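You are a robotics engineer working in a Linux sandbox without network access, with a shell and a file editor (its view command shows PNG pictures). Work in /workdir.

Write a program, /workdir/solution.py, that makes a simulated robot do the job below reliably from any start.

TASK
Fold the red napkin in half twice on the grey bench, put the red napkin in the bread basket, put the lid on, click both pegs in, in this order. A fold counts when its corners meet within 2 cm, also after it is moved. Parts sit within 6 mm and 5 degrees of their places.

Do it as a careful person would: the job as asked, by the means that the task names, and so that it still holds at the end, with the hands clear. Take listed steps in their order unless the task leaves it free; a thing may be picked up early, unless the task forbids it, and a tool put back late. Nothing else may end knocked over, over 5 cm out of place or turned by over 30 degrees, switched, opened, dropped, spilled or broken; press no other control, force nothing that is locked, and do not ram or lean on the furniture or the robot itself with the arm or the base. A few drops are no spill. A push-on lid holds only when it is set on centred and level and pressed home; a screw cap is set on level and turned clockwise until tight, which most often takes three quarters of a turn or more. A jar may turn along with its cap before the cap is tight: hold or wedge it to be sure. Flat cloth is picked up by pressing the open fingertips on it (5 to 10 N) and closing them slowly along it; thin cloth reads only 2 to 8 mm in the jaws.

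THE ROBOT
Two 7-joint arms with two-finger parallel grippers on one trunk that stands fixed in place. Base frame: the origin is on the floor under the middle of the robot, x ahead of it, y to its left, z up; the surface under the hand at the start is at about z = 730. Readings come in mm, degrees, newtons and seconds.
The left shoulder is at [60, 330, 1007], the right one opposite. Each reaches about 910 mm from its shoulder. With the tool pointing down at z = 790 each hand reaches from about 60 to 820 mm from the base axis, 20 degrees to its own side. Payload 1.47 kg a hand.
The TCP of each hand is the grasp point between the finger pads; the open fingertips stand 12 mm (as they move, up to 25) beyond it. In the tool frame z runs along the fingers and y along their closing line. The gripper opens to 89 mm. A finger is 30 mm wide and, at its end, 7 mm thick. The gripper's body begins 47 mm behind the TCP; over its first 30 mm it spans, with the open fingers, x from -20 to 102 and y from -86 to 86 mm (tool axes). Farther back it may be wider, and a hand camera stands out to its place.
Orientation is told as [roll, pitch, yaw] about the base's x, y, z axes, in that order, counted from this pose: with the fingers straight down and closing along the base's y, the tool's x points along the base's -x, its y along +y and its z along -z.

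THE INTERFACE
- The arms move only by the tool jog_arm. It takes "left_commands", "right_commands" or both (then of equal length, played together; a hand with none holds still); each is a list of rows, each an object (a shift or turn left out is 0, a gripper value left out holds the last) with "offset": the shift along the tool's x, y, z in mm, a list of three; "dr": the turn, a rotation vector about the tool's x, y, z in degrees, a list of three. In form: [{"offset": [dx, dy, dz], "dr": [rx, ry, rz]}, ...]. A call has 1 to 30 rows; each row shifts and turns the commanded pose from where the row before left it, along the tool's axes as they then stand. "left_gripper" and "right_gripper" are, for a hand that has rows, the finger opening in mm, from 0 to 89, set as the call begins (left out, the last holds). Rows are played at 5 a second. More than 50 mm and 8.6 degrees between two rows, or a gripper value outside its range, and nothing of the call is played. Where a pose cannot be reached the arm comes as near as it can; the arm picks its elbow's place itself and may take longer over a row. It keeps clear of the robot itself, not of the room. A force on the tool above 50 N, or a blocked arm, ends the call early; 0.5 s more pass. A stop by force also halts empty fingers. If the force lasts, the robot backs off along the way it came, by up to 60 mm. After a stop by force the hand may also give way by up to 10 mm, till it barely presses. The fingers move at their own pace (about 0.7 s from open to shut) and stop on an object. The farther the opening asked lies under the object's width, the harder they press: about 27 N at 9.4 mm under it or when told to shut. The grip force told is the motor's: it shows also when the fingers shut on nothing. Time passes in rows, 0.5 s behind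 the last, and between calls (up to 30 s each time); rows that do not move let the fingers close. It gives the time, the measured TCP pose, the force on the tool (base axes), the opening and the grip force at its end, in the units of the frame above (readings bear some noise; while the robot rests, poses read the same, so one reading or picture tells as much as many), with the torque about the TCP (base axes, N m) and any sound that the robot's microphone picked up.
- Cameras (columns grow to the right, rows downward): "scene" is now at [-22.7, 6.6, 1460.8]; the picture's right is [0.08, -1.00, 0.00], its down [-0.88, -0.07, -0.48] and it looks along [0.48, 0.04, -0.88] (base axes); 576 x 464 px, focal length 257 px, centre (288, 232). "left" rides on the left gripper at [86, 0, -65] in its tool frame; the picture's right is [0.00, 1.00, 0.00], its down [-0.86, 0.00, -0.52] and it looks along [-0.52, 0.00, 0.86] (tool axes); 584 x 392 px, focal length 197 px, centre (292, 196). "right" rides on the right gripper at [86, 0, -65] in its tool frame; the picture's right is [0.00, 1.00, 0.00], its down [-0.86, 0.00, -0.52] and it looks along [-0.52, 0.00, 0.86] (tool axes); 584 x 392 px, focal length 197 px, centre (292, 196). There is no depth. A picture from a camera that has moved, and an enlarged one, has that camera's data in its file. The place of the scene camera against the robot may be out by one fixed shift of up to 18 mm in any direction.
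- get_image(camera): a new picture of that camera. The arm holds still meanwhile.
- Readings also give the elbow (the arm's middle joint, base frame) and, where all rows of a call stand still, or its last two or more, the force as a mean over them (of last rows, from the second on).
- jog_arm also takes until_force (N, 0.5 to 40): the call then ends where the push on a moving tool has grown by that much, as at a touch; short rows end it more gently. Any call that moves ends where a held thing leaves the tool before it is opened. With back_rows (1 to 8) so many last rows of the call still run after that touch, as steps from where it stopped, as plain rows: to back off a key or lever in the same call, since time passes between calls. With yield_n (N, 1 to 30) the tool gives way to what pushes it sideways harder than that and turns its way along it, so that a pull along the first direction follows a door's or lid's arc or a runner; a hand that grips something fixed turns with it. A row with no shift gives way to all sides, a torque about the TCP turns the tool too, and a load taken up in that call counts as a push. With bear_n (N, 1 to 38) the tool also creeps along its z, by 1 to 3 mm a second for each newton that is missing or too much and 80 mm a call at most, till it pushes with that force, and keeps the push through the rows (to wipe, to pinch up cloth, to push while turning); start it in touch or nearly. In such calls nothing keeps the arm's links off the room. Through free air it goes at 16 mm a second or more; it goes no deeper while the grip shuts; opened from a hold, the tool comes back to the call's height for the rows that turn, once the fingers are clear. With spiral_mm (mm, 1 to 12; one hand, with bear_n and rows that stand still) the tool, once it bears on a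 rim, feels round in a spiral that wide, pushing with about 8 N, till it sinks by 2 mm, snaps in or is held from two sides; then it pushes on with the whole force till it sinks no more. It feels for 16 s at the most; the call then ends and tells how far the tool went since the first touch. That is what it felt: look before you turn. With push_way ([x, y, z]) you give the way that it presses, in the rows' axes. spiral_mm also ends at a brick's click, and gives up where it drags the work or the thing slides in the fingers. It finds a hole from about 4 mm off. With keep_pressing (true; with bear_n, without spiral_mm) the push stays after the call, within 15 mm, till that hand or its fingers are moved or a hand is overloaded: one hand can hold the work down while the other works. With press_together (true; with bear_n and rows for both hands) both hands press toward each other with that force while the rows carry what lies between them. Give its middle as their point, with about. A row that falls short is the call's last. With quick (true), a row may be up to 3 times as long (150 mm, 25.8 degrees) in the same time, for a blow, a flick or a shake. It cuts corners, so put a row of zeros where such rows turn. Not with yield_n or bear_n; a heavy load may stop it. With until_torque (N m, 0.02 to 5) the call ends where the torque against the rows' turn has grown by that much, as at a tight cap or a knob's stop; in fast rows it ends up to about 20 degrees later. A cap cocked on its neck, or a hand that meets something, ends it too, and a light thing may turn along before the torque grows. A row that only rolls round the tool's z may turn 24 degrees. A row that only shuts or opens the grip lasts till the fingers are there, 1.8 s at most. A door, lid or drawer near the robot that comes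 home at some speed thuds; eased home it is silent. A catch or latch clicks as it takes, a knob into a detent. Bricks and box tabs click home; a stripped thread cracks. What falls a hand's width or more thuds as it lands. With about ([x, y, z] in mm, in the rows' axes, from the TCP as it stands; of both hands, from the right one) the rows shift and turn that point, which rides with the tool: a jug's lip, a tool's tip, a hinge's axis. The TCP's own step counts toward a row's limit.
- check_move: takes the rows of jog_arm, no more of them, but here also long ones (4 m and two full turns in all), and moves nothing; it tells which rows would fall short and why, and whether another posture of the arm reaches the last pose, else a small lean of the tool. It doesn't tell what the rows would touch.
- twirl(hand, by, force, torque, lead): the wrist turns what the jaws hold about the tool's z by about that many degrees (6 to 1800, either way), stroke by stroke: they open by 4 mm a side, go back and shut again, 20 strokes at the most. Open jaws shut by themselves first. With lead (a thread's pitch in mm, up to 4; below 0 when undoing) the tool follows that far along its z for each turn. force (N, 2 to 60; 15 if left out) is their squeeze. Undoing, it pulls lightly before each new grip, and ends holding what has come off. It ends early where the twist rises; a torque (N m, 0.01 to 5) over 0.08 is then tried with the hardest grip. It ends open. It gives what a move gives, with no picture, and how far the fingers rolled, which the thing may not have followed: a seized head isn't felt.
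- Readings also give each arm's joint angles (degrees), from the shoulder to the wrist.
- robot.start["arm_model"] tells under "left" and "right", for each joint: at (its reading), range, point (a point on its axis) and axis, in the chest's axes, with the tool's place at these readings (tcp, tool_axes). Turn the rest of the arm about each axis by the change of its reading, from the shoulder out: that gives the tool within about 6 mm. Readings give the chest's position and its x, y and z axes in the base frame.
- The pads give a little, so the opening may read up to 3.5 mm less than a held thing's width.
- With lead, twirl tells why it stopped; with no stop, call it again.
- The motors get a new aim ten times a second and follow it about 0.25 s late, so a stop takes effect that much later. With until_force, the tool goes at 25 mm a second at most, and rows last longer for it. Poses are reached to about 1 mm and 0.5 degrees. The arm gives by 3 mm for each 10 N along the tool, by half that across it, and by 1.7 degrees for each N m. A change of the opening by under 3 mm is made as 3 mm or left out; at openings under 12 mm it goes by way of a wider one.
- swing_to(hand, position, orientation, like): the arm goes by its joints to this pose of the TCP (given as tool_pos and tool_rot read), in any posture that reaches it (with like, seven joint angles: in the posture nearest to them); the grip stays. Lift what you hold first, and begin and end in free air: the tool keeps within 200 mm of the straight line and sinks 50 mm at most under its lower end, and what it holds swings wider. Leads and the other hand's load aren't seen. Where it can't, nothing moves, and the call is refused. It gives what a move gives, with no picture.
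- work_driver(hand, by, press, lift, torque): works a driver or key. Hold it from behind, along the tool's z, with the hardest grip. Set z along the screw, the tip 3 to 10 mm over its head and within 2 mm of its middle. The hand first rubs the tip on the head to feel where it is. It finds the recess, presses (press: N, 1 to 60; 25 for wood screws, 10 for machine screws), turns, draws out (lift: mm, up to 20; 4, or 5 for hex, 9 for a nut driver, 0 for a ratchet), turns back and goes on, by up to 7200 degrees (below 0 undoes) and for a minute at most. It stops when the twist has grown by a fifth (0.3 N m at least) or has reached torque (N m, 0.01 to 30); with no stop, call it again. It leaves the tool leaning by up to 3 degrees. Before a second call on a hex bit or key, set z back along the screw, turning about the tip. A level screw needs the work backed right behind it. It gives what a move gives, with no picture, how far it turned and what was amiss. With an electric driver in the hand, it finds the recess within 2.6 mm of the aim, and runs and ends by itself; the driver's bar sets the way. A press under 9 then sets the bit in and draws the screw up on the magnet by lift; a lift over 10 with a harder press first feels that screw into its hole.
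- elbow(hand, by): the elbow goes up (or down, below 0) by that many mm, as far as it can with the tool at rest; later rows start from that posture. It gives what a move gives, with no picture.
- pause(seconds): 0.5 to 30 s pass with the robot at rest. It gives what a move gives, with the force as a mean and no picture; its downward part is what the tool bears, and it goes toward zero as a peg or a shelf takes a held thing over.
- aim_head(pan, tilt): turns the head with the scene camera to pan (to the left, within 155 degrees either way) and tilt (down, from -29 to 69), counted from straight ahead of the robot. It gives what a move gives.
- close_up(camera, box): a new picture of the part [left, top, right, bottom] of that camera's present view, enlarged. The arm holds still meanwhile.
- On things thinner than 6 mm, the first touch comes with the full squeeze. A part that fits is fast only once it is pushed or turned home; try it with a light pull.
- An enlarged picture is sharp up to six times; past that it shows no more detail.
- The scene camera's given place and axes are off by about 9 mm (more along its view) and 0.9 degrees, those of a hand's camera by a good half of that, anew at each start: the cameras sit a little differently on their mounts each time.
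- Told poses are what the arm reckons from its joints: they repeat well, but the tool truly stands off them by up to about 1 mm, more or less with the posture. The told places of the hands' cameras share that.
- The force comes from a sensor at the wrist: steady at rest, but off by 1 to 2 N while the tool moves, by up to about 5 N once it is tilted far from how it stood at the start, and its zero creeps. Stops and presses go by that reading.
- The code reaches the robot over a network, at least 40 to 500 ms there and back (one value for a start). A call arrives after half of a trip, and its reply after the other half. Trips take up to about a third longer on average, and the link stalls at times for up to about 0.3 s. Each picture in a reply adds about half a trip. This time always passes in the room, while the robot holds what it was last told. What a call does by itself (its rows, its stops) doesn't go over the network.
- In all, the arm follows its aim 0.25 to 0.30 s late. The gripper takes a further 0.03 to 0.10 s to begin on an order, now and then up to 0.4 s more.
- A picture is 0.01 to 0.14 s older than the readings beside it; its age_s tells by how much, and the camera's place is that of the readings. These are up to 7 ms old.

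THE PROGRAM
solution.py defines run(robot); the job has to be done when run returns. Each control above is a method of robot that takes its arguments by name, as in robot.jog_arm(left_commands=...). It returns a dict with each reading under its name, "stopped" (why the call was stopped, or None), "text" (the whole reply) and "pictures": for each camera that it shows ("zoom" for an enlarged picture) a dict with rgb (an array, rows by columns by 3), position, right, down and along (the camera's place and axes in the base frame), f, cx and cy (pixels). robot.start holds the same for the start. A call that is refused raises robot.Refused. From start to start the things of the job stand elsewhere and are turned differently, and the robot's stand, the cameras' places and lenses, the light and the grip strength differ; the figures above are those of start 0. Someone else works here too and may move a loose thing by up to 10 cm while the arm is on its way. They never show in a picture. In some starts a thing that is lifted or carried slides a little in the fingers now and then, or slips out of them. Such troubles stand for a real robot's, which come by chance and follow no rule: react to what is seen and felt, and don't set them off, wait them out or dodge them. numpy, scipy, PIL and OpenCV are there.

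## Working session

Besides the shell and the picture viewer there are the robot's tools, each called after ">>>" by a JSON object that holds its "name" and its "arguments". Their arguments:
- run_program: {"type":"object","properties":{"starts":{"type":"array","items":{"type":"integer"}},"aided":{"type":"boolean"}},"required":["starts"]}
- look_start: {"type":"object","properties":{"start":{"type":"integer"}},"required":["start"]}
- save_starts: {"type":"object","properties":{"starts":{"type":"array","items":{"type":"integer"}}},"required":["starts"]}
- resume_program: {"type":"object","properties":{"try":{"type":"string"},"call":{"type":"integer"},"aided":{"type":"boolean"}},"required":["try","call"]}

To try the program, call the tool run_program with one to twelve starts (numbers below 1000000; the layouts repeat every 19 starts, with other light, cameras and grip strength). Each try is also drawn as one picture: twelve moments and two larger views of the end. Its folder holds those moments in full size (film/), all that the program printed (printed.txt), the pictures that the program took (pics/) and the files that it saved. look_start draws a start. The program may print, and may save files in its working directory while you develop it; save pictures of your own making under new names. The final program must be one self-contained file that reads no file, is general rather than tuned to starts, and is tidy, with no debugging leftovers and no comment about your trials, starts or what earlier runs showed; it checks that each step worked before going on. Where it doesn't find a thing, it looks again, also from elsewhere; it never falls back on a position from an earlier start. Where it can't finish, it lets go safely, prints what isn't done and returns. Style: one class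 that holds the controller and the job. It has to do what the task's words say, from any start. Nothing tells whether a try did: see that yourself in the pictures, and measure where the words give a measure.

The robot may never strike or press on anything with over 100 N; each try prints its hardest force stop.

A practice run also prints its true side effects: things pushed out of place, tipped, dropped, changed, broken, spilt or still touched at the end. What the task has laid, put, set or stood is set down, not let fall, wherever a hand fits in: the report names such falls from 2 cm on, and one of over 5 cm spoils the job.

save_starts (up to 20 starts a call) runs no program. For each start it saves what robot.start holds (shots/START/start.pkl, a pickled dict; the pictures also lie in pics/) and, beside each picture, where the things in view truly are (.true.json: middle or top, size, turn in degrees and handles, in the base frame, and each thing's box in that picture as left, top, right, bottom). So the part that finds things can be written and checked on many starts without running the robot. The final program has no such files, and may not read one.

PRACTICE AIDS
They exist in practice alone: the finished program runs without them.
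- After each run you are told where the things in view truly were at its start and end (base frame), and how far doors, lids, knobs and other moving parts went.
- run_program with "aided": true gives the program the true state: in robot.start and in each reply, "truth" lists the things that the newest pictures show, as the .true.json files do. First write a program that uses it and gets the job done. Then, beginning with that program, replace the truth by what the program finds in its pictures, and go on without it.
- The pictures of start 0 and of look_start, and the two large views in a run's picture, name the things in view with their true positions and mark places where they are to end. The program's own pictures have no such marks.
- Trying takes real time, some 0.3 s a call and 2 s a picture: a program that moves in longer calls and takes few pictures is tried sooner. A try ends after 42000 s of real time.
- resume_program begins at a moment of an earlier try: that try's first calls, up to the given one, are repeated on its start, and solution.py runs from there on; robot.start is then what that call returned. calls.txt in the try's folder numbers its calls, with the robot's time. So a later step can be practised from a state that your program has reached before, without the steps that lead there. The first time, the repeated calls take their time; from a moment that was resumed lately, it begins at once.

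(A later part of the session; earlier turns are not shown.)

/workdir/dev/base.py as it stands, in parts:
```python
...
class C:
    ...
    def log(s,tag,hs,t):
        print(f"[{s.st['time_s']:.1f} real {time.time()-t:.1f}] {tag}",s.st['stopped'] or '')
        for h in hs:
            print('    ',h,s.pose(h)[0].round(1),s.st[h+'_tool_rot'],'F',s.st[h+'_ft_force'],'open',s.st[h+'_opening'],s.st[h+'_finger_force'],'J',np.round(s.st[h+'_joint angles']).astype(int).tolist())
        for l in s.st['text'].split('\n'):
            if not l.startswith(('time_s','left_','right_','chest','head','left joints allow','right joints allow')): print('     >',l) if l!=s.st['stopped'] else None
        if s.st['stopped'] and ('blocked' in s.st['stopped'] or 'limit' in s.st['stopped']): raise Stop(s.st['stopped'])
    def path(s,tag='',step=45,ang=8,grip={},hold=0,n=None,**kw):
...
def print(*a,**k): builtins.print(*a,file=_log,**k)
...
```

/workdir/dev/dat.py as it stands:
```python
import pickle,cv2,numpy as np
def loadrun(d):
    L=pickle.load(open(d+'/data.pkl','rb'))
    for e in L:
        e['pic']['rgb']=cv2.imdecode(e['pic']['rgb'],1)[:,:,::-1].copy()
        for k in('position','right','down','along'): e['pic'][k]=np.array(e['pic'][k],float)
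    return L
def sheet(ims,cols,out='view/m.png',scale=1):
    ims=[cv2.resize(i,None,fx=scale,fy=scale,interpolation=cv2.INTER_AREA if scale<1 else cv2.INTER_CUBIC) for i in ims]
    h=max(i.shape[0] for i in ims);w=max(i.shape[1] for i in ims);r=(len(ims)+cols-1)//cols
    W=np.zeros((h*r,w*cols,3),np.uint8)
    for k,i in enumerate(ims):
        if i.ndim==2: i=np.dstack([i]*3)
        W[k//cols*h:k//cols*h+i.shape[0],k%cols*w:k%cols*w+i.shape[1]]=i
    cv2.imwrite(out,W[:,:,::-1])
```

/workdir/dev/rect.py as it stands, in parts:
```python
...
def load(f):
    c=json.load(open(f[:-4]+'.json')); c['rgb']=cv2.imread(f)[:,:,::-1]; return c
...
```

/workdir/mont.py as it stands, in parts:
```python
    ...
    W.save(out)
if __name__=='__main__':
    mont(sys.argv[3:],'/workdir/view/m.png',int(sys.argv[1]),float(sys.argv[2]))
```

View /workdir/view/m.png

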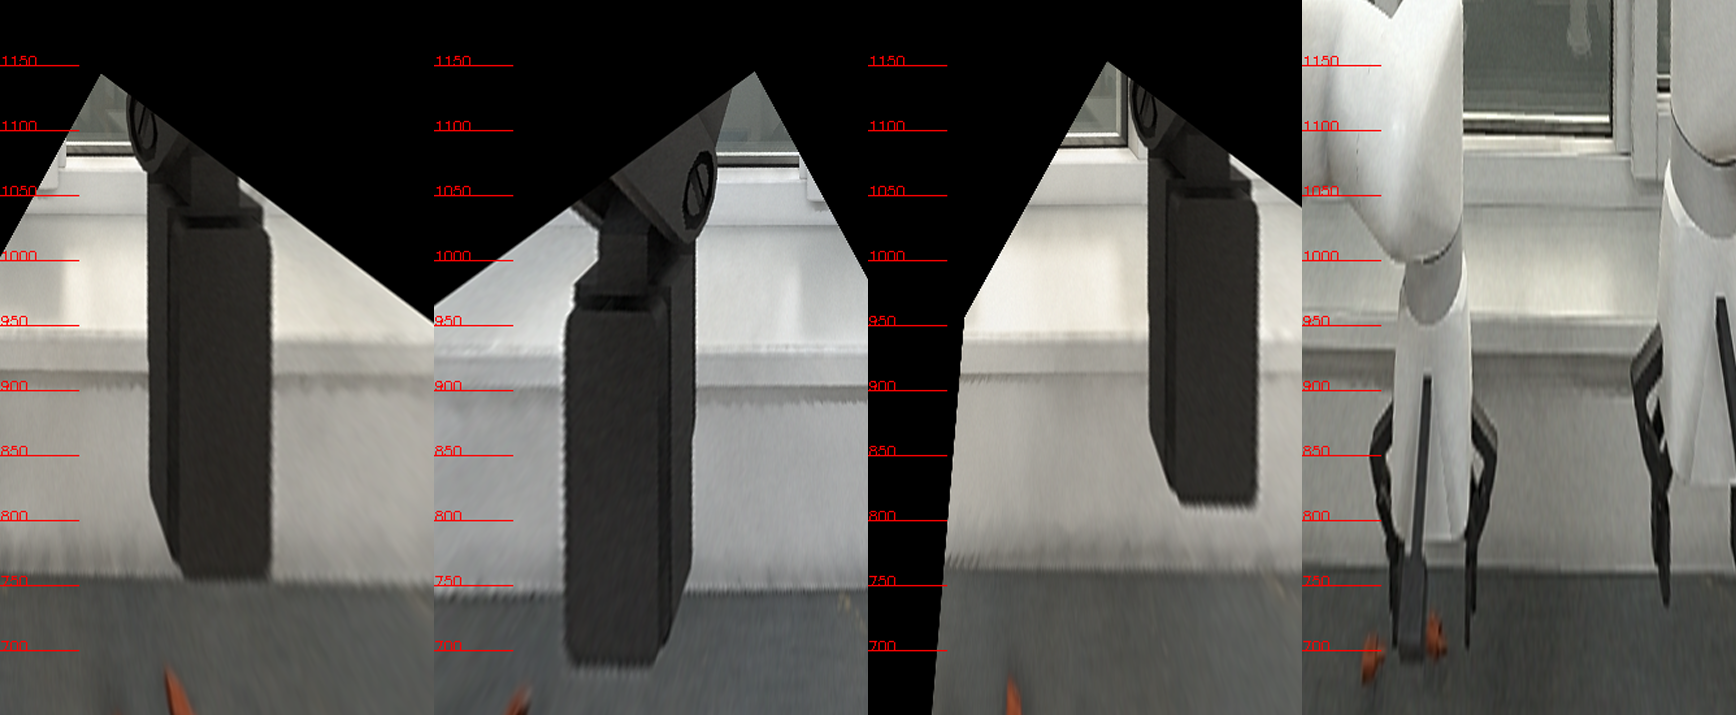

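```bash
cd /workdir; python3 -c "
import sys; sys.path.insert(0,'dev')
from dat import *
ims=[]
for s in (20,23):
    L=loadrun(f'runs/026_start{s}')
    F=[e for e in L if e['tag']=='fing']; ims+=[e['pic']['rgb'] for e in F]
    print([(e['hand'],e['opening'],round(e['pic']['f'],1),round(e['pic']['cx'],1),round(e['pic']['cy'],1)) for e in F])
sheet(ims,3)
import pickle
S=pickle.load(open('shots/0/start.pkl','rb'))
import json; print(json.dumps(S['arm_model'],default=lambda a:np.array(a).tolist())[:2500])
for s in range(20):
    S=pickle.load(open(f'shots/{s}/start.pkl','rb'))
    o=[]
    for h in ('left','right'):
        from scipy.spatial.transform import Rotation as Rot
        R=Rot.from_euler('xyz',S[h+'_tool_rot'],degrees=True).as_matrix()@np.diag([-1,1,-1]); c=S['pictures'][h]
        o+=[(R.T@(np.array(c['position'])-S[h+'_tool_pos'])).round(1),(R.T@np.array(c['along'])).round(3),round(c['f'],1),c['cx'],c['cy']]
    print(s,*o)
"
```

```text
[('left', 88.8, 512.6, 292.0, 16.1), ('right', 88.8, 512.6, 292.0, 16.1), ('left', 88.8, 512.6, 292.0, 16.1), ('right', 88.8, 512.6, 292.0, 16.1), ('left', 88.8, 512.6, 292.0, 16.1), ('right', 88.8, 512.6, 292.0, 16.1)]
[('left', 88.7, 512.6, 292.0, 16.1), ('right', 88.7, 512.6, 292.0, 16.1), ('left', 88.7, 512.6, 292.0, 16.1), ('right', 88.7, 512.6, 292.0, 16.1), ('left', 88.7, 512.6, 292.0, 16.1), ('right', 88.7, 512.6, 292.0, 16.1)]
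{"left": {"at": [38.78, -15.46, -14.57, 126.39, -4.16, 68.66, -153.78], "range": [[-175.0, 175.0], [-116.0, 118.0], [-175.0, 175.0], [-3.0, 181.0], [-175.0, 175.0], [-95.0, 178.0], [-175.0, 175.0]], "point": [[60.0, 330.0, 0.0], [60.0, 330.0, 0.0], [-0.9, 378.9, 282.4], [45.6, 358.5, 295.9], [359.4, 210.2, 243.2], [359.4, 210.2, 243.2], [427.6, 176.6, 146.2]], "axis": [[0.0, 0.0, -1.0], [0.6264, 0.7795, 0.0], [0.2078, -0.167, -0.9638], [0.4172, 0.9064, -0.0671], [-0.8355, 0.4115, 0.3642], [0.442, 0.897, 0.0005], [0.0001, -0.0007, 1.0]], "slides": [false, false, false, false, false, false, false], "tcp": [427.6, 176.7, -3.6], "tool_axes": [[-1.0, 0.0002, 0.0001], [0.0002, 1.0, 0.0007], [-0.0001, 0.0007, -1.0]]}, "right": {"at": [80.18, -31.19, -47.99, 123.8, -23.21, 79.11, -138.89], "range": [[-175.0, 175.0], [-116.0, 118.0], [-175.0, 175.0], [-3.0, 181.0], [-175.0, 175.0], [-95.0, 178.0], [-175.0, 175.0]], "point": [[60.0, -330.0, 0.0], [60.0, -330.0, 0.0], [34.1, -479.5, 250.7], [77.7, -456.5, 268.9], [360.8, -248.8, 274.5], [360.8, -248.8, 274.5], [418.1, -198.8, 177.6]], "axis": [[0.0, 0.0, 1.0], [-0.9854, 0.1705, 0.0], [-0.0883, -0.5103, 0.8555], [-0.5511, 0.7404, 0.3848], [0.7386, 0.6474, -0.188], [-0.6595, 0.7517, -0.0025], [0.0024, -0.0012, -1.0]], "slides": [false, false, false, false, false, false, false], "tcp": [418.5, -199.0, 27.8], "tool_axes": [[-1.0, -0.0026, -0.0024], [-0.0026, 1.0, -0.0012], [0.0024, -0.0012, -1.0]]}}
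0 [ 85.6   0.9 -65.1] [-0.516  0.002  0.857] 196.6 292.0 196.0 [ 85.8   1.  -64.3] [-0.516  0.001  0.856] 196.6 292.0 196.0
1 [ 86.7  -0.5 -64.8] [-0.516  0.001  0.856] 196.6 292.0 196.0 [ 86.8  -0.7 -64.2] [-0.515  0.001  0.857] 196.6 292.0 196.0
2 [ 86.6   0.7 -65.3] [-0.518 -0.002  0.855] 196.6 292.0 196.0 [ 87.1   0.  -64.7] [-0.519 -0.002  0.855] 196.6 292.0 196.0
3 [ 86.6   0.7 -65.5] [-0.517 -0.     0.856] 196.6 292.0 196.0 [ 87.2   0.9 -64.1] [-0.517 -0.     0.856] 196.6 292.0 196.0
4 [ 86.4   0.8 -65.1] [-0.518 -0.001  0.856] 196.6 292.0 196.0 [ 86.9   0.5 -64.3] [-0.518 -0.001  0.856] 196.6 292.0 196.0
5 [ 86.7   0.  -65.1] [-0.516 -0.     0.857] 196.6 292.0 196.0 [ 87.2   0.  -64.5] [-0.516  0.     0.857] 196.6 292.0 196.0
6 [ 86.2  -0.4 -65. ] [-0.516 -0.002  0.856] 196.6 292.0 196.0 [ 85.7  -0.7 -64.4] [-0.516 -0.002  0.856] 196.6 292.0 196.0
7 [ 86.5   0.8 -65.1] [-0.515  0.001  0.857] 196.6 292.0 196.0 [ 87.    0.6 -64.2] [-0.515  0.002  0.857] 196.6 292.0 196.0
8 [ 86.6   0.9 -65.1] [-0.517  0.     0.856] 196.6 292.0 196.0 [ 87.3   0.7 -64.2] [-0.517  0.001  0.856] 196.6 292.0 196.0
9 [ 86.5   0.7 -64.6] [-0.519  0.001  0.855] 196.6 292.0 196.0 [ 86.5   0.4 -64.6] [-0.518 -0.     0.855] 196.6 292.0 196.0
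10 [ 86.5  -0.7 -65.3] [-0.517  0.001  0.856] 196.6 292.0 196.0 [ 85.8  -1.3 -64.6] [-0.517  0.001  0.856] 196.6 292.0 196.0
11 [ 87.   -0.3 -65.1] [-0.518 -0.001  0.856] 196.6 292.0 196.0 [ 87.2  -0.4 -64.4] [-0.517 -0.001  0.856] 196.6 292.0 196.0
12 [ 85.9  -0.1 -65.4] [-0.518 -0.001  0.856] 196.6 292.0 196.0 [ 86.6  -0.1 -63.9] [-0.518 -0.     0.855] 196.6 292.0 196.0
13 [ 86.9  -0.7 -65.2] [-0.517  0.001  0.856] 196.6 292.0 196.0 [ 87.   -1.  -64.2] [-0.517  0.001  0.856] 196.6 292.0 196.0
14 [ 87.3  -0.2 -65.3] [-0.517  0.     0.856] 196.6 292.0 196.0 [ 86.2  -0.2 -62.6] [-0.516 -0.001  0.856] 196.6 292.0 196.0
15 [ 86.5   0.5 -65.2] [-0.516 -0.001  0.856] 196.6 292.0 196.0 [ 87.3   0.8 -64.5] [-0.517 -0.001  0.856] 196.6 292.0 196.0
16 [ 86.3   0.7 -65.1] [-0.519 -0.001  0.855] 196.6 292.0 196.0 [ 85.6   1.  -63.4] [-0.518 -0.001  0.856] 196.6 292.0 196.0
17 [ 86.   -0.4 -65.1] [-0.517  0.001  0.856] 196.6 292.0 196.0 [ 85.6  -0.5 -64.3] [-0.519  0.     0.855] 196.6 292.0 196.0
18 [ 86.1  -0.  -65.4] [-0.517 -0.001  0.856] 196.6 292.0 196.0 [ 85.6  -0.4 -64. ] [-0.517 -0.001  0.856] 196.6 292.0 196.0
19 [ 87.    0.3 -65.4] [-0.517  0.001  0.856] 196.6 292.0 196.0 [ 87.6   0.2 -64.3] [-0.518  0.001  0.856] 196.6 292.0 196.0
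```

View /workdir/view/m.png

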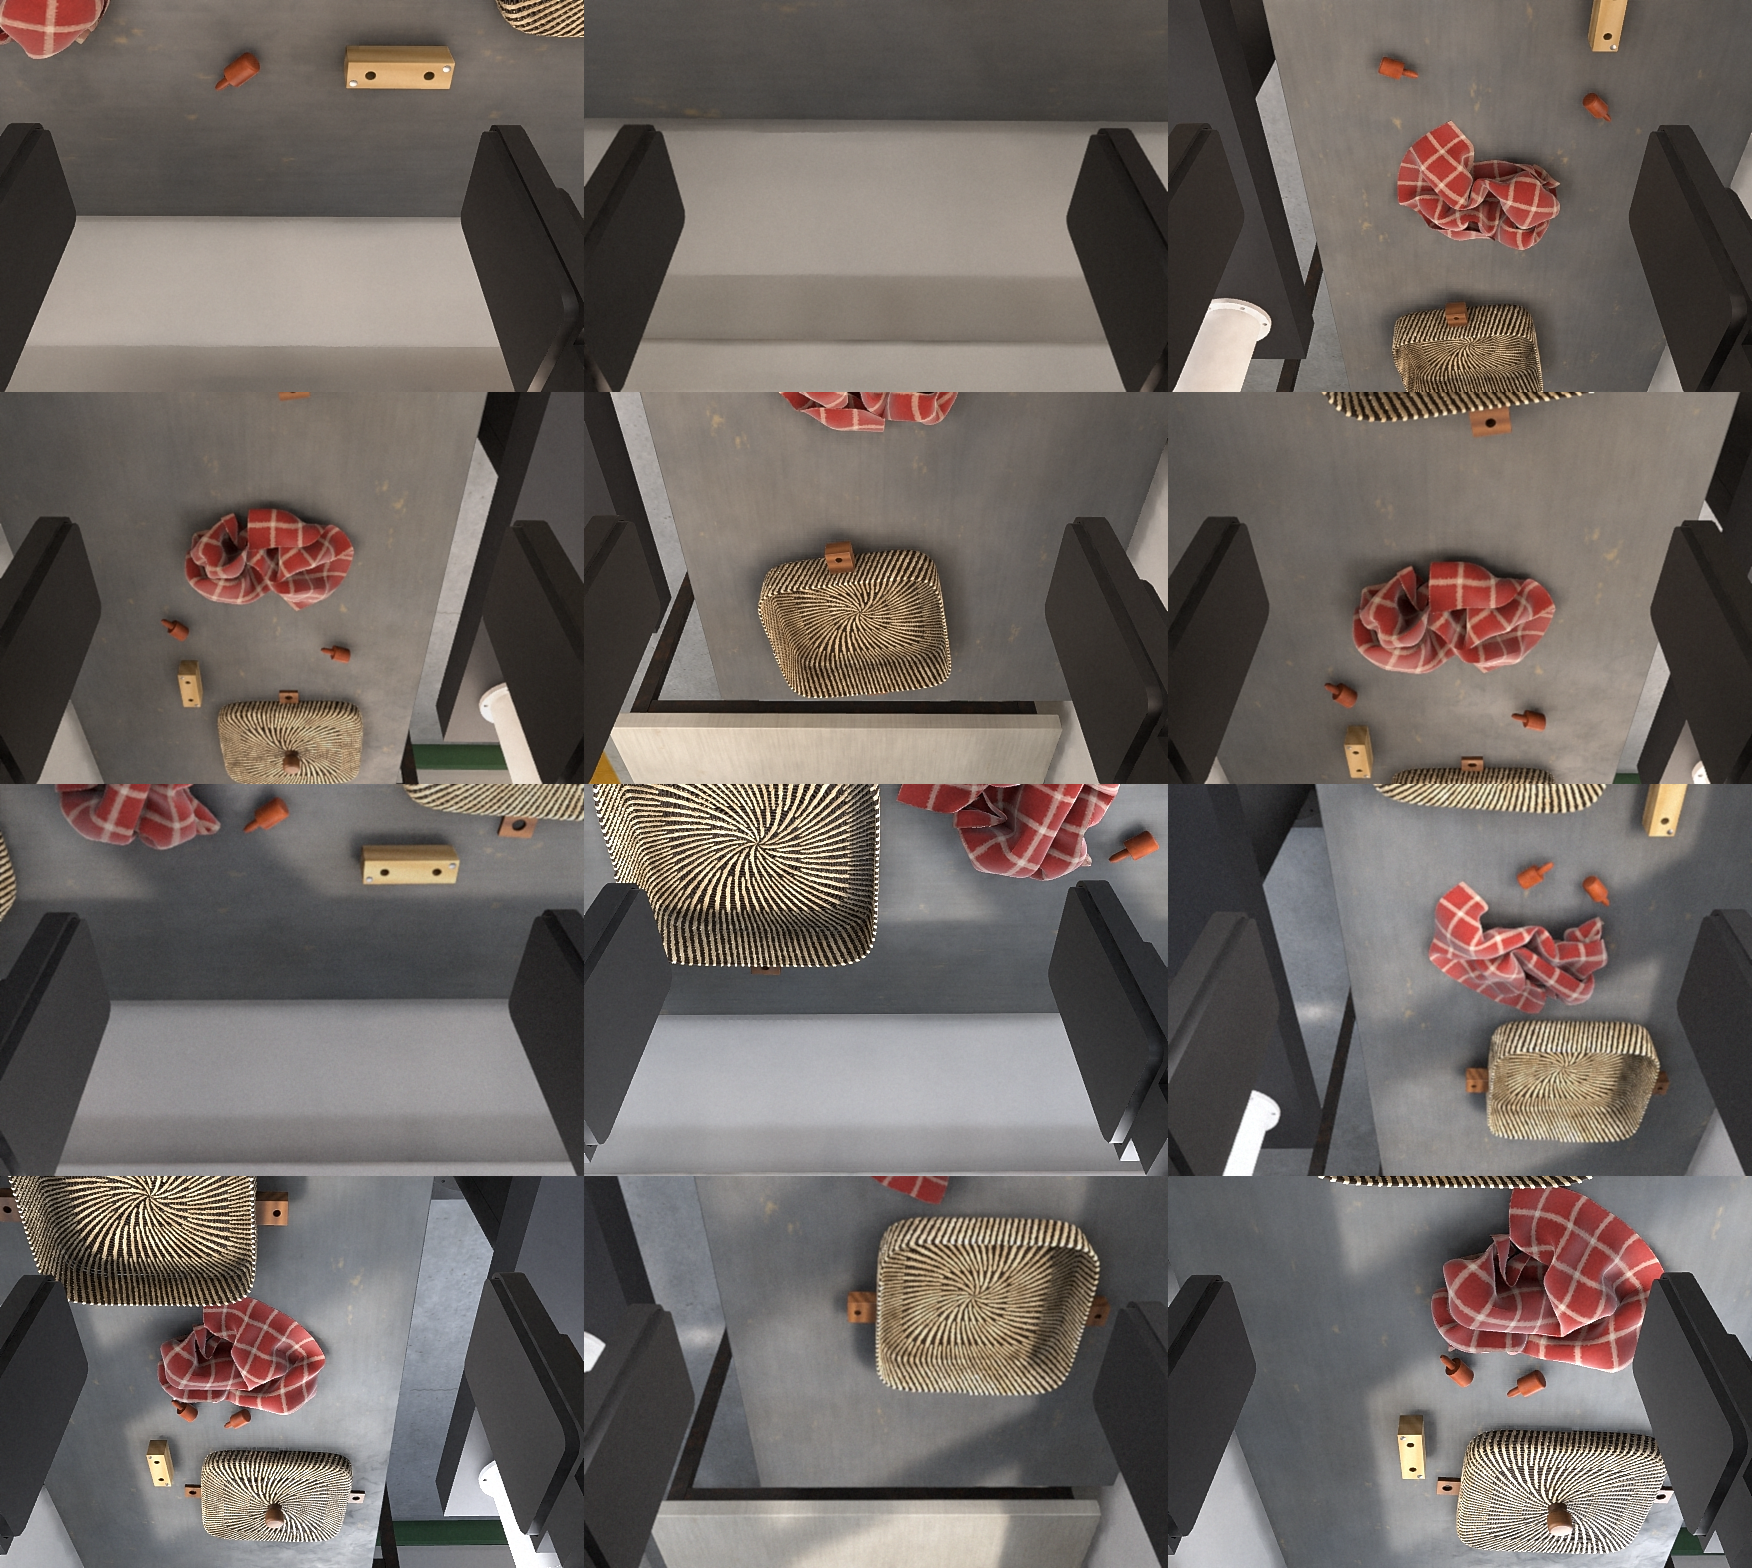

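```bash
cd /workdir; cat > dev/cal.py <<'E'
import sys; sys.path.insert(0,'dev')
from dat import *
from scipy.spatial.transform import Rotation as Rot
from scipy.optimize import least_squares
from scipy.ndimage import map_coordinates, gaussian_filter
R0=np.diag([-1.,1,-1])
def rotm(rpy): return Rot.from_euler('xyz',rpy,degrees=True).as_matrix()@R0
def tool_cam(e):
    R=rotm(e['rot']); c=e['pic']; return R.T@(c['position']-e['pos']), R.T@np.column_stack([c['right'],c['down'],c['along']])
def proj(P,p,A,c):
    d=(np.asarray(P)-p)@A; return np.stack([c['cx']+c['f']*d[...,0]/d[...,2],c['cy']+c['f']*d[...,1]/d[...,2]],-1)
A_=15.;ZT=12.
def lines(op,a=A_,zt=ZT):
    L=[]
    for s in(-1,1):
        y=s*op/2
        L+=[(np.array([-a,y,zt-5]),np.array([-a,y,zt-36]),np.array([0,y,zt-20])),(np.array([-a+4,y,zt]),np.array([a-4,y,zt]),np.array([0,y,zt-20]))]
    return L
def edges(e):
    c=e['pic']; p,A=tool_cam(e); g=np.log(gaussian_filter(c['rgb'].astype(float).mean(2),1.)+12)
    out=[]
    for a,b,inside in lines(e['opening']):
        u,v,w=proj([a,b,inside],p,A,c); t=(v-u)/np.linalg.norm(v-u); n=np.array([-t[1],t[0]]); n*=-np.sign(n@(w-u))
        S=np.linspace(0,1,41); O=np.arange(-55,55.1,.5); P=u+S[:,None,None]*(v-u)+O[None,:,None]*n
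        I=map_coordinates(g,[P[...,1]-.5,P[...,0]-.5],order=1,mode='nearest'); G=np.gradient(I,axis=1)
        H=np.clip(G,0,.03); best=(-1,)
        for k in range(-24,25):
            sh=np.round((S-.5)*k).astype(int); sc=np.mean([np.roll(H[i],-sh[i]) for i in range(41)],0); sc[:12]=sc[-12:]=0
            sc=gaussian_filter(sc,1.); j=sc.argmax()
            if sc[j]>best[0]: best=(sc[j],j+sh)
        pts=[]
        I=np.exp(I); G=np.gradient(I,axis=1)
        for i,j in enumerate(best[1]):
            j=j-4+G[i,j-4:j+5].argmax() if 5<j<len(O)-6 else None
            if j is None: continue
            y0,y1,y2=G[i,j-1:j+2]
            if y1>.5 and y1>=max(y0,y2): pts.append(P[i,j]+n*.5*.5*(y0-y2)/(y0-2*y1+y2-1e-9))
        out.append(np.array(pts))
    return out
def fit(e,E,a=A_,zt=ZT,dy=0,prior=1):
    c=e['pic']; p,A=tool_cam(e); L=lines(e['opening']+dy,a,zt)
    def res(x):
        r=[]
        for (a,b,_),pts in zip(L,E):
            u,v=proj([a,b],p+x[:3],Rot.from_rotvec(np.radians(x[3:])).as_matrix()@A,c); t=(v-u)/np.linalg.norm(v-u)
            if len(pts): r.append((pts-u)@np.array([-t[1],t[0]]))
        return np.concatenate(r+[prior*x[:3]/4*.3,prior*x[3:]/.4*.3])
    s=least_squares(res,np.zeros(6),loss='soft_l1',f_scale=.3)
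    return s.x,np.median(abs(s.fun[:-6]))
if __name__=='__main__':
    ims=[]
    for s in range(20,32):
        L=loadrun(f'runs/026_start{s}')
        for h in('left','right'):
            for e in L:
                if e['tag']=='fing' and e['hand']==h:
                    E=edges(e); x,r=fit(e,E); print(s,h,x.round(2),round(r,2),[len(q) for q in E])
                    if s in(20,23):
                        im=e['pic']['rgb'].copy()
                        for q in np.vstack(E): cv2.circle(im,(int(q[0]),int(q[1])),1,(0,255,0),-1)
                        ims.append(im)
    sheet(ims,3)
E
python3 dev/cal.py | head -48
```

```text
20 left [ 1.57  4.68 -0.4   0.06 -0.08 -0.47] 0.08 [41, 41, 39, 39]
20 left [ 3.16  6.06 -5.39  3.88 -2.32 -1.79] 1.1 [40, 41, 38, 39]
20 left [-0.27  3.55 -3.66  0.95 -0.13 -1.36] 0.46 [39, 38, 37, 41]
20 right [ 2.42 -0.15 -1.81  0.53 -0.18 -0.31] 0.07 [39, 41, 40, 41]
20 right [ 2.95 -0.09 -6.37 -1.64 -0.06  0.44] 0.6 [40, 41, 39, 41]
20 right [ 2.8   0.12 -1.85  0.44 -0.05 -0.33] 0.09 [40, 41, 30, 41]
21 left [ 2.55  1.47  2.82 -0.2  -0.11 -0.02] 0.08 [41, 36, 40, 38]
21 left [ 1.25  2.54 -6.19  3.32  1.06 -1.1 ] 0.69 [25, 41, 39, 37]
21 left [ 1.55 -1.11  1.17  0.13 -0.05 -1.42] 0.3 [41, 41, 40, 34]
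21 right [ 0.45 -0.4   6.35  0.41 -0.49 -0.43] 0.11 [39, 34, 39, 34]
21 right [ 0.73  6.74 -2.32 -1.81  0.51  3.69] 1.39 [39, 34, 39, 41]
21 right [ 1.47  0.48  6.11  0.49 -0.23 -0.39] 0.09 [39, 34, 30, 31]
22 left [-5.36 -0.18 12.61  0.43 -0.19 -0.52] 0.11 [38, 37, 36, 35]
22 left [-4.98 -5.32  4.57  3.36  0.48 -4.08] 1.36 [36, 41, 37, 33]
22 left [-4.66 -1.27  9.92  1.2   0.45 -0.38] 0.16 [27, 41, 36, 36]
22 right [-1.06 -0.17  3.67 -0.33 -0.03  0.13] 0.08 [40, 41, 41, 41]
22 right [-1.66 -0.41 -1.39 -2.76 -0.15  1.28] 0.65 [40, 41, 39, 41]
22 right [-2.27 -0.39  3.5  -0.29  0.05  0.15] 0.08 [39, 41, 35, 41]
23 left [-2.04 -2.28  2.3   0.03  0.32  0.49] 0.1 [40, 41, 41, 41]
23 left [-2.5  -4.41 -3.05  1.27  1.92 -0.75] 0.38 [29, 41, 41, 41]
23 left [-1.94 -2.47  2.26  0.08  0.47  0.33] 0.1 [40, 40, 41, 41]
23 right [ -7.25   4.15 -29.37   5.12   5.6   -3.  ] 0.73 [34, 33, 29, 39]
23 right [-3.85  4.   -6.56  0.05  0.23  0.63] 0.16 [31, 33, 28, 41]
23 right [-3.19  3.9  -6.14  0.    0.1   0.38] 0.16 [34, 32, 27, 36]
24 left [-3.54 -0.22  6.43 -0.31  0.13  0.27] 0.08 [41, 41, 41, 41]
24 left [-4.86 -6.39 -3.42  1.48  2.11 -3.91] 1.1 [41, 41, 41, 41]
24 left [-2.86 -1.3   5.    0.1  -0.09 -0.97] 0.32 [40, 41, 39, 39]
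24 right [-6.12 -1.95 -0.96  0.46  0.65 -2.71] 0.43 [40, 36, 38, 41]
24 right [-4.97 -0.31 -2.24 -2.81  0.14  0.75] 0.7 [40, 41, 40, 41]
24 right [-4.71  0.46  1.58  0.08  0.09 -0.4 ] 0.11 [38, 41, 32, 39]
25 left [ 1.7  -1.02  1.28  0.12  0.56 -0.09] 0.08 [41, 36, 41, 37]
25 left [ 2.29 -3.4  -1.23  0.84  0.93 -0.96] 0.3 [23, 41, 41, 41]
25 left [ 0.63 -2.55  0.76  0.21  0.85 -0.14] 0.09 [37, 37, 41, 41]
25 right [-6.24 -2.83  9.28  0.43  0.19  0.3 ] 0.1 [40, 39, 36, 41]
25 right [-6.43 -5.12  0.29 -5.2   0.02  0.97] 0.59 [39, 41, 33, 41]
25 right [-8.02 -1.78  9.04  0.31  0.32  0.22] 0.07 [38, 41, 28, 41]
26 left [-2.79 -0.18  8.3  -0.17 -0.43 -0.52] 0.1 [41, 41, 41, 39]
26 left [-5.86 -7.18 -3.77  2.51  2.47 -4.68] 1.2 [40, 41, 40, 38]
26 left [-6.1  -6.13 -3.13  2.42  2.46 -4.16] 1.01 [39, 41, 40, 39]
26 right [-3.1   2.82  2.82 -0.22  0.2   0.53] 0.12 [41, 37, 39, 41]
26 right [-5.88  5.5  -6.41 -2.42  2.66  2.68] 0.77 [40, 41, 39, 41]
26 right [-4.06  3.14  2.85 -0.22  0.31  0.44] 0.1 [41, 41, 33, 41]
27 left [-0.4  -0.67  1.71  0.02  0.05 -0.28] 0.11 [41, 41, 41, 39]
27 left [-2.21 -3.19 -4.77  1.99  1.12 -2.35] 0.97 [41, 41, 41, 40]
27 left [-2.11 -0.45  1.81  0.04  0.07 -0.24] 0.1 [41, 41, 37, 39]
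27 right [ 3.86 -4.99  0.88 -0.27 -0.52  0.08] 0.13 [36, 32, 40, 39]
27 right [ 8.38 -2.61 -3.37 -3.81 -3.98  2.06] 1.03 [33, 33, 40, 41]
27 right [ 5.1  -3.58  1.39 -0.28 -0.73  0.05] 0.09 [38, 37, 40, 38]
```

View /workdir/view/m.png

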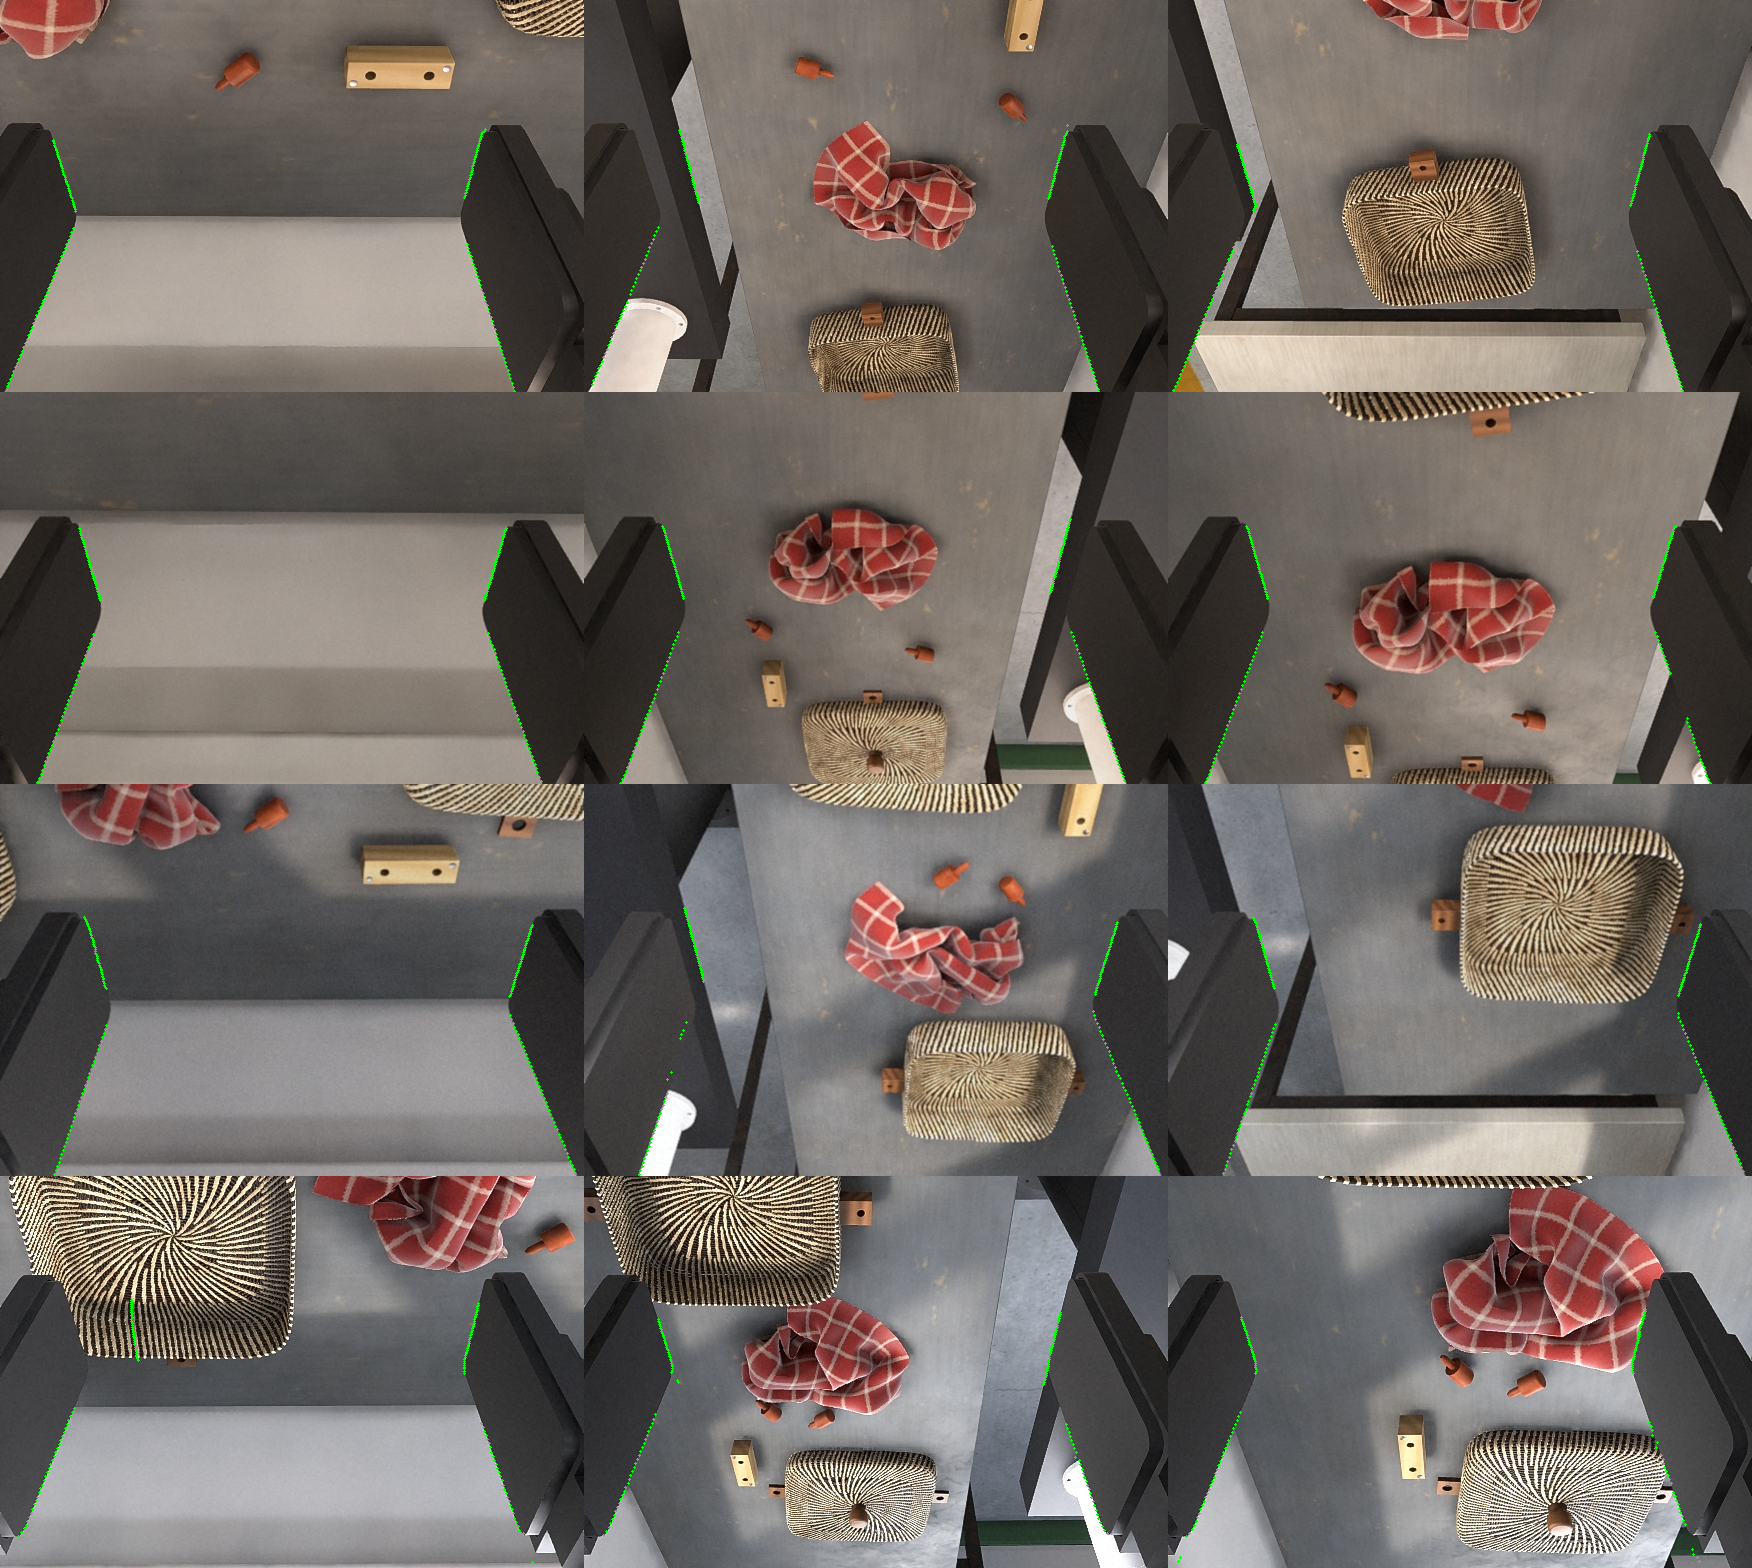

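```bash
cd /workdir; cat > dev/cal2.py <<'E'
from cal import *
for s in (20,22):
    L=loadrun(f'runs/026_start{s}')
    for h in('left','right'):
        A0=None
        for e in L:
            if e['hand']==h:
                p,A=tool_cam(e); A0=A if A0 is None else A0
                print(s,h,e['tag'].ljust(6),p.round(2),np.degrees(Rot.from_matrix(A@A0.T).as_rotvec()).round(2),e['pos'],e['rot'],e['pic']['position'],e['pic'].get('age_s'))
E
python3 dev/cal2.py; cat runs/026_start20/pics/007_left.json
```

```text
20 left fing   [ 85.7    0.25 -65.4 ] [-0. -0. -0.] [423.1, 186.9, 1036.7] [0.0, 0.0, 0.1] [ 337.4  187.  1102.1] 0.047
20 left wide   [ 86.6   -0.85 -66.1 ] [ 0.04  0.01 -0.18] [440.1, 480.2, 1155.2] [0.0, 0.0, -90.1] [ 439.4  566.8 1221.3] 0.035
20 left wideL  [ 86.5   -0.75 -65.8 ] [ 0.07  0.01 -0.13] [440.1, 480.2, 1155.2] [0.0, 0.0, -90.1] [ 439.5  566.7 1221. ] 0.022
20 left wideR  [ 86.4   -0.75 -65.7 ] [ 0.08  0.01 -0.11] [440.1, 480.2, 1155.2] [0.0, 0.0, -90.1] [ 439.5  566.6 1220.9] 0.032
20 left fing   [ 86.4   -0.75 -65.7 ] [ 0.07  0.01 -0.1 ] [440.1, 480.2, 1155.2] [0.0, 0.0, -90.1] [ 439.5  566.6 1220.9] 0.039
20 left mid    [ 87.33   0.1  -64.8 ] [ 0.06 -0.   -0.03] [480.2, 128.2, 1154.3] [0.0, 0.2, -90.0] [ 480.3  215.3 1219.4] 0.044
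20 left midZ   [ 87.73   0.2  -64.69] [ 0.05 -0.07 -0.06] [480.2, 128.2, 1154.3] [0.0, 0.2, -90.0] [ 480.4  215.7 1219.3] 0.051
20 left fing   [ 87.83   0.2  -64.69] [ 0.04 -0.07 -0.05] [480.2, 128.2, 1154.3] [0.0, 0.2, -90.0] [ 480.4  215.8 1219.3] 0.034
20 left lid    [ 86.91   0.31 -65.15] [ 0.1   0.08 -0.04] [438.4, 471.3, 1025.1] [0.1, 0.1, -90.0] [ 438.6  558.1 1090.4] 0.046
20 left peg    [ 86.81   0.2  -64.95] [ 0.04 -0.01 -0.09] [617.7, 123.3, 885.2] [0.0, 0.1, -90.0] [617.9 210.  950.3] 0.024
20 left peg    [ 86.9    0.97 -65.6 ] [ 0.21  0.05 -0.05] [372.1, 180.5, 885.0] [0.1, 0.0, -89.9] [372.8 267.4 950.6] 0.039
20 right fing   [ 86.    0.5 -64.3] [ 0. -0. -0.] [610.9, -245.6, 988.2] [0.0, 0.0, 0.0] [ 524.9 -245.1 1052.5] 0.047
20 right wide   [ 85.48   0.1  -64.2 ] [ 0.06 -0.08 -0.  ] [439.9, -449.8, 1155.3] [0.0, -0.2, 90.0] [ 439.8 -535.5 1219.2] 0.036
20 right wideL  [ 85.48   0.1  -64.2 ] [ 0.07 -0.08  0.  ] [439.9, -449.8, 1155.3] [0.0, -0.2, 90.0] [ 439.8 -535.5 1219.2] 0.026
20 right wideR  [ 85.48   0.1  -64.2 ] [ 0.07 -0.08  0.  ] [439.9, -449.8, 1155.3] [0.0, -0.2, 90.0] [ 439.8 -535.5 1219.2] 0.033
20 right fing   [ 85.48   0.1  -64.2 ] [ 0.06 -0.08  0.  ] [439.9, -449.8, 1155.3] [0.0, -0.2, 90.0] [ 439.8 -535.5 1219.2] 0.03
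20 right basket [ 85.64   0.21 -64.35] [ 0.08 -0.11  0.02] [464.2, -415.8, 1044.9] [0.1, 0.3, 90.0] [ 464.1 -501.1 1109.7] 0.049
20 right fing   [ 85.64   0.21 -64.35] [ 0.08 -0.11  0.02] [464.2, -415.8, 1044.9] [0.1, 0.3, 90.0] [ 464.1 -501.1 1109.7] 0.049
22 left fing   [ 85.8   -0.55 -64.8 ] [-0.  0.  0.] [450.0, 107.5, 1018.0] [0.0, 0.0, 0.1] [ 364.2  106.8 1082.8] 0.089
22 left wide   [ 85.1   0.2 -65.4] [0.08 0.03 0.03] [439.3, 481.3, 1155.5] [-0.3, 0.0, -89.7] [ 439.4  566.4 1220.9] 0.089
22 left wideL  [ 84.6   0.3 -65.5] [0.06 0.08 0.1 ] [439.3, 481.3, 1155.5] [-0.3, 0.0, -89.7] [ 439.5  565.9 1221. ] 0.091
22 left wideR  [ 84.5   0.4 -65.3] [0.05 0.1  0.16] [439.3, 481.3, 1155.5] [-0.3, 0.0, -89.7] [ 439.6  565.8 1220.8] 0.104
22 left fing   [ 84.7   0.3 -65.3] [0.05 0.1  0.17] [439.3, 481.3, 1155.5] [-0.3, 0.0, -89.7] [ 439.5  566.  1220.8] 0.106
22 left mid    [ 86.14   0.36 -64.95] [ 0.16 -0.24 -0.18] [478.8, 128.4, 1154.4] [0.1, 0.3, -90.3] [ 479.5  214.2 1219.8] 0.112
22 left midZ   [ 86.44   0.36 -64.95] [ 0.16 -0.29 -0.2 ] [478.8, 128.4, 1154.4] [0.1, 0.3, -90.3] [ 479.5  214.5 1219.8] 0.091
22 left fing   [ 86.64   0.36 -64.95] [ 0.16 -0.31 -0.19] [478.8, 128.4, 1154.4] [0.1, 0.3, -90.3] [ 479.5  214.7 1219.8] 0.114
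22 left lid    [ 85.69   0.3  -65.35] [ 0.11 -0.03 -0.09] [378.0, 326.7, 1025.1] [0.0, -0.1, -89.8] [ 378.   412.5 1090.3] 0.115
22 right fing   [ 85.78  -0.61 -64.5 ] [-0.  0. -0.] [401.2, -231.3, 1086.6] [-0.1, -0.2, 0.0] [ 315.2 -231.8 1150.8] 0.101
22 right wide   [ 86.66  -0.57 -64.15] [-0.11 -0.01 -0.17] [440.1, -450.2, 1154.9] [-0.1, -0.3, 89.7] [ 440.1 -537.2 1218.6] 0.102
22 right wideL  [ 86.66  -0.47 -64.15] [-0.1  -0.01 -0.17] [440.1, -450.2, 1154.9] [-0.1, -0.3, 89.7] [ 440.  -537.2 1218.6] 0.094
22 right wideR  [ 86.66  -0.47 -64.15] [-0.1  -0.01 -0.17] [440.1, -450.2, 1154.9] [-0.1, -0.3, 89.7] [ 440.  -537.2 1218.6] 0.117
22 right fing   [ 86.66  -0.57 -64.15] [-0.1  -0.01 -0.17] [440.1, -450.2, 1154.9] [-0.1, -0.3, 89.7] [ 440.1 -537.2 1218.6] 0.106
22 right basket [ 87.03  -0.38 -64.4 ] [-0.03 -0.07 -0.02] [457.9, -434.1, 1045.0] [0.1, 0.2, 90.4] [ 459.  -520.9 1109.7] 0.117
22 right fing   [ 87.03  -0.38 -64.4 ] [-0.03 -0.07 -0.02] [457.9, -434.1, 1045.0] [0.1, 0.2, 90.4] [ 459.  -520.9 1109.7] 0.119
{"position": [439.4, 566.8, 1221.3], "right": [1.0, -0.0015, -0.0001], "down": [-0.0012, -0.8562, 0.5167], "along": [-0.0008, -0.5167, -0.8562], "f": 196.6, "cx": 292.0, "cy": 196.0, "age_s": 0.035}
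```

```bash
cd /workdir; python3 -c "
import sys; sys.path.insert(0,'dev')
from dat import *
ims=[]
for s in (20,23,27):
    L=loadrun(f'runs/026_start{s}')
    for t in ('lid','basket','peg'): ims+=[e['pic']['rgb'] for e in L if e['tag']==t][:1]
sheet(ims,3)
"
```

```text
(no output)
```

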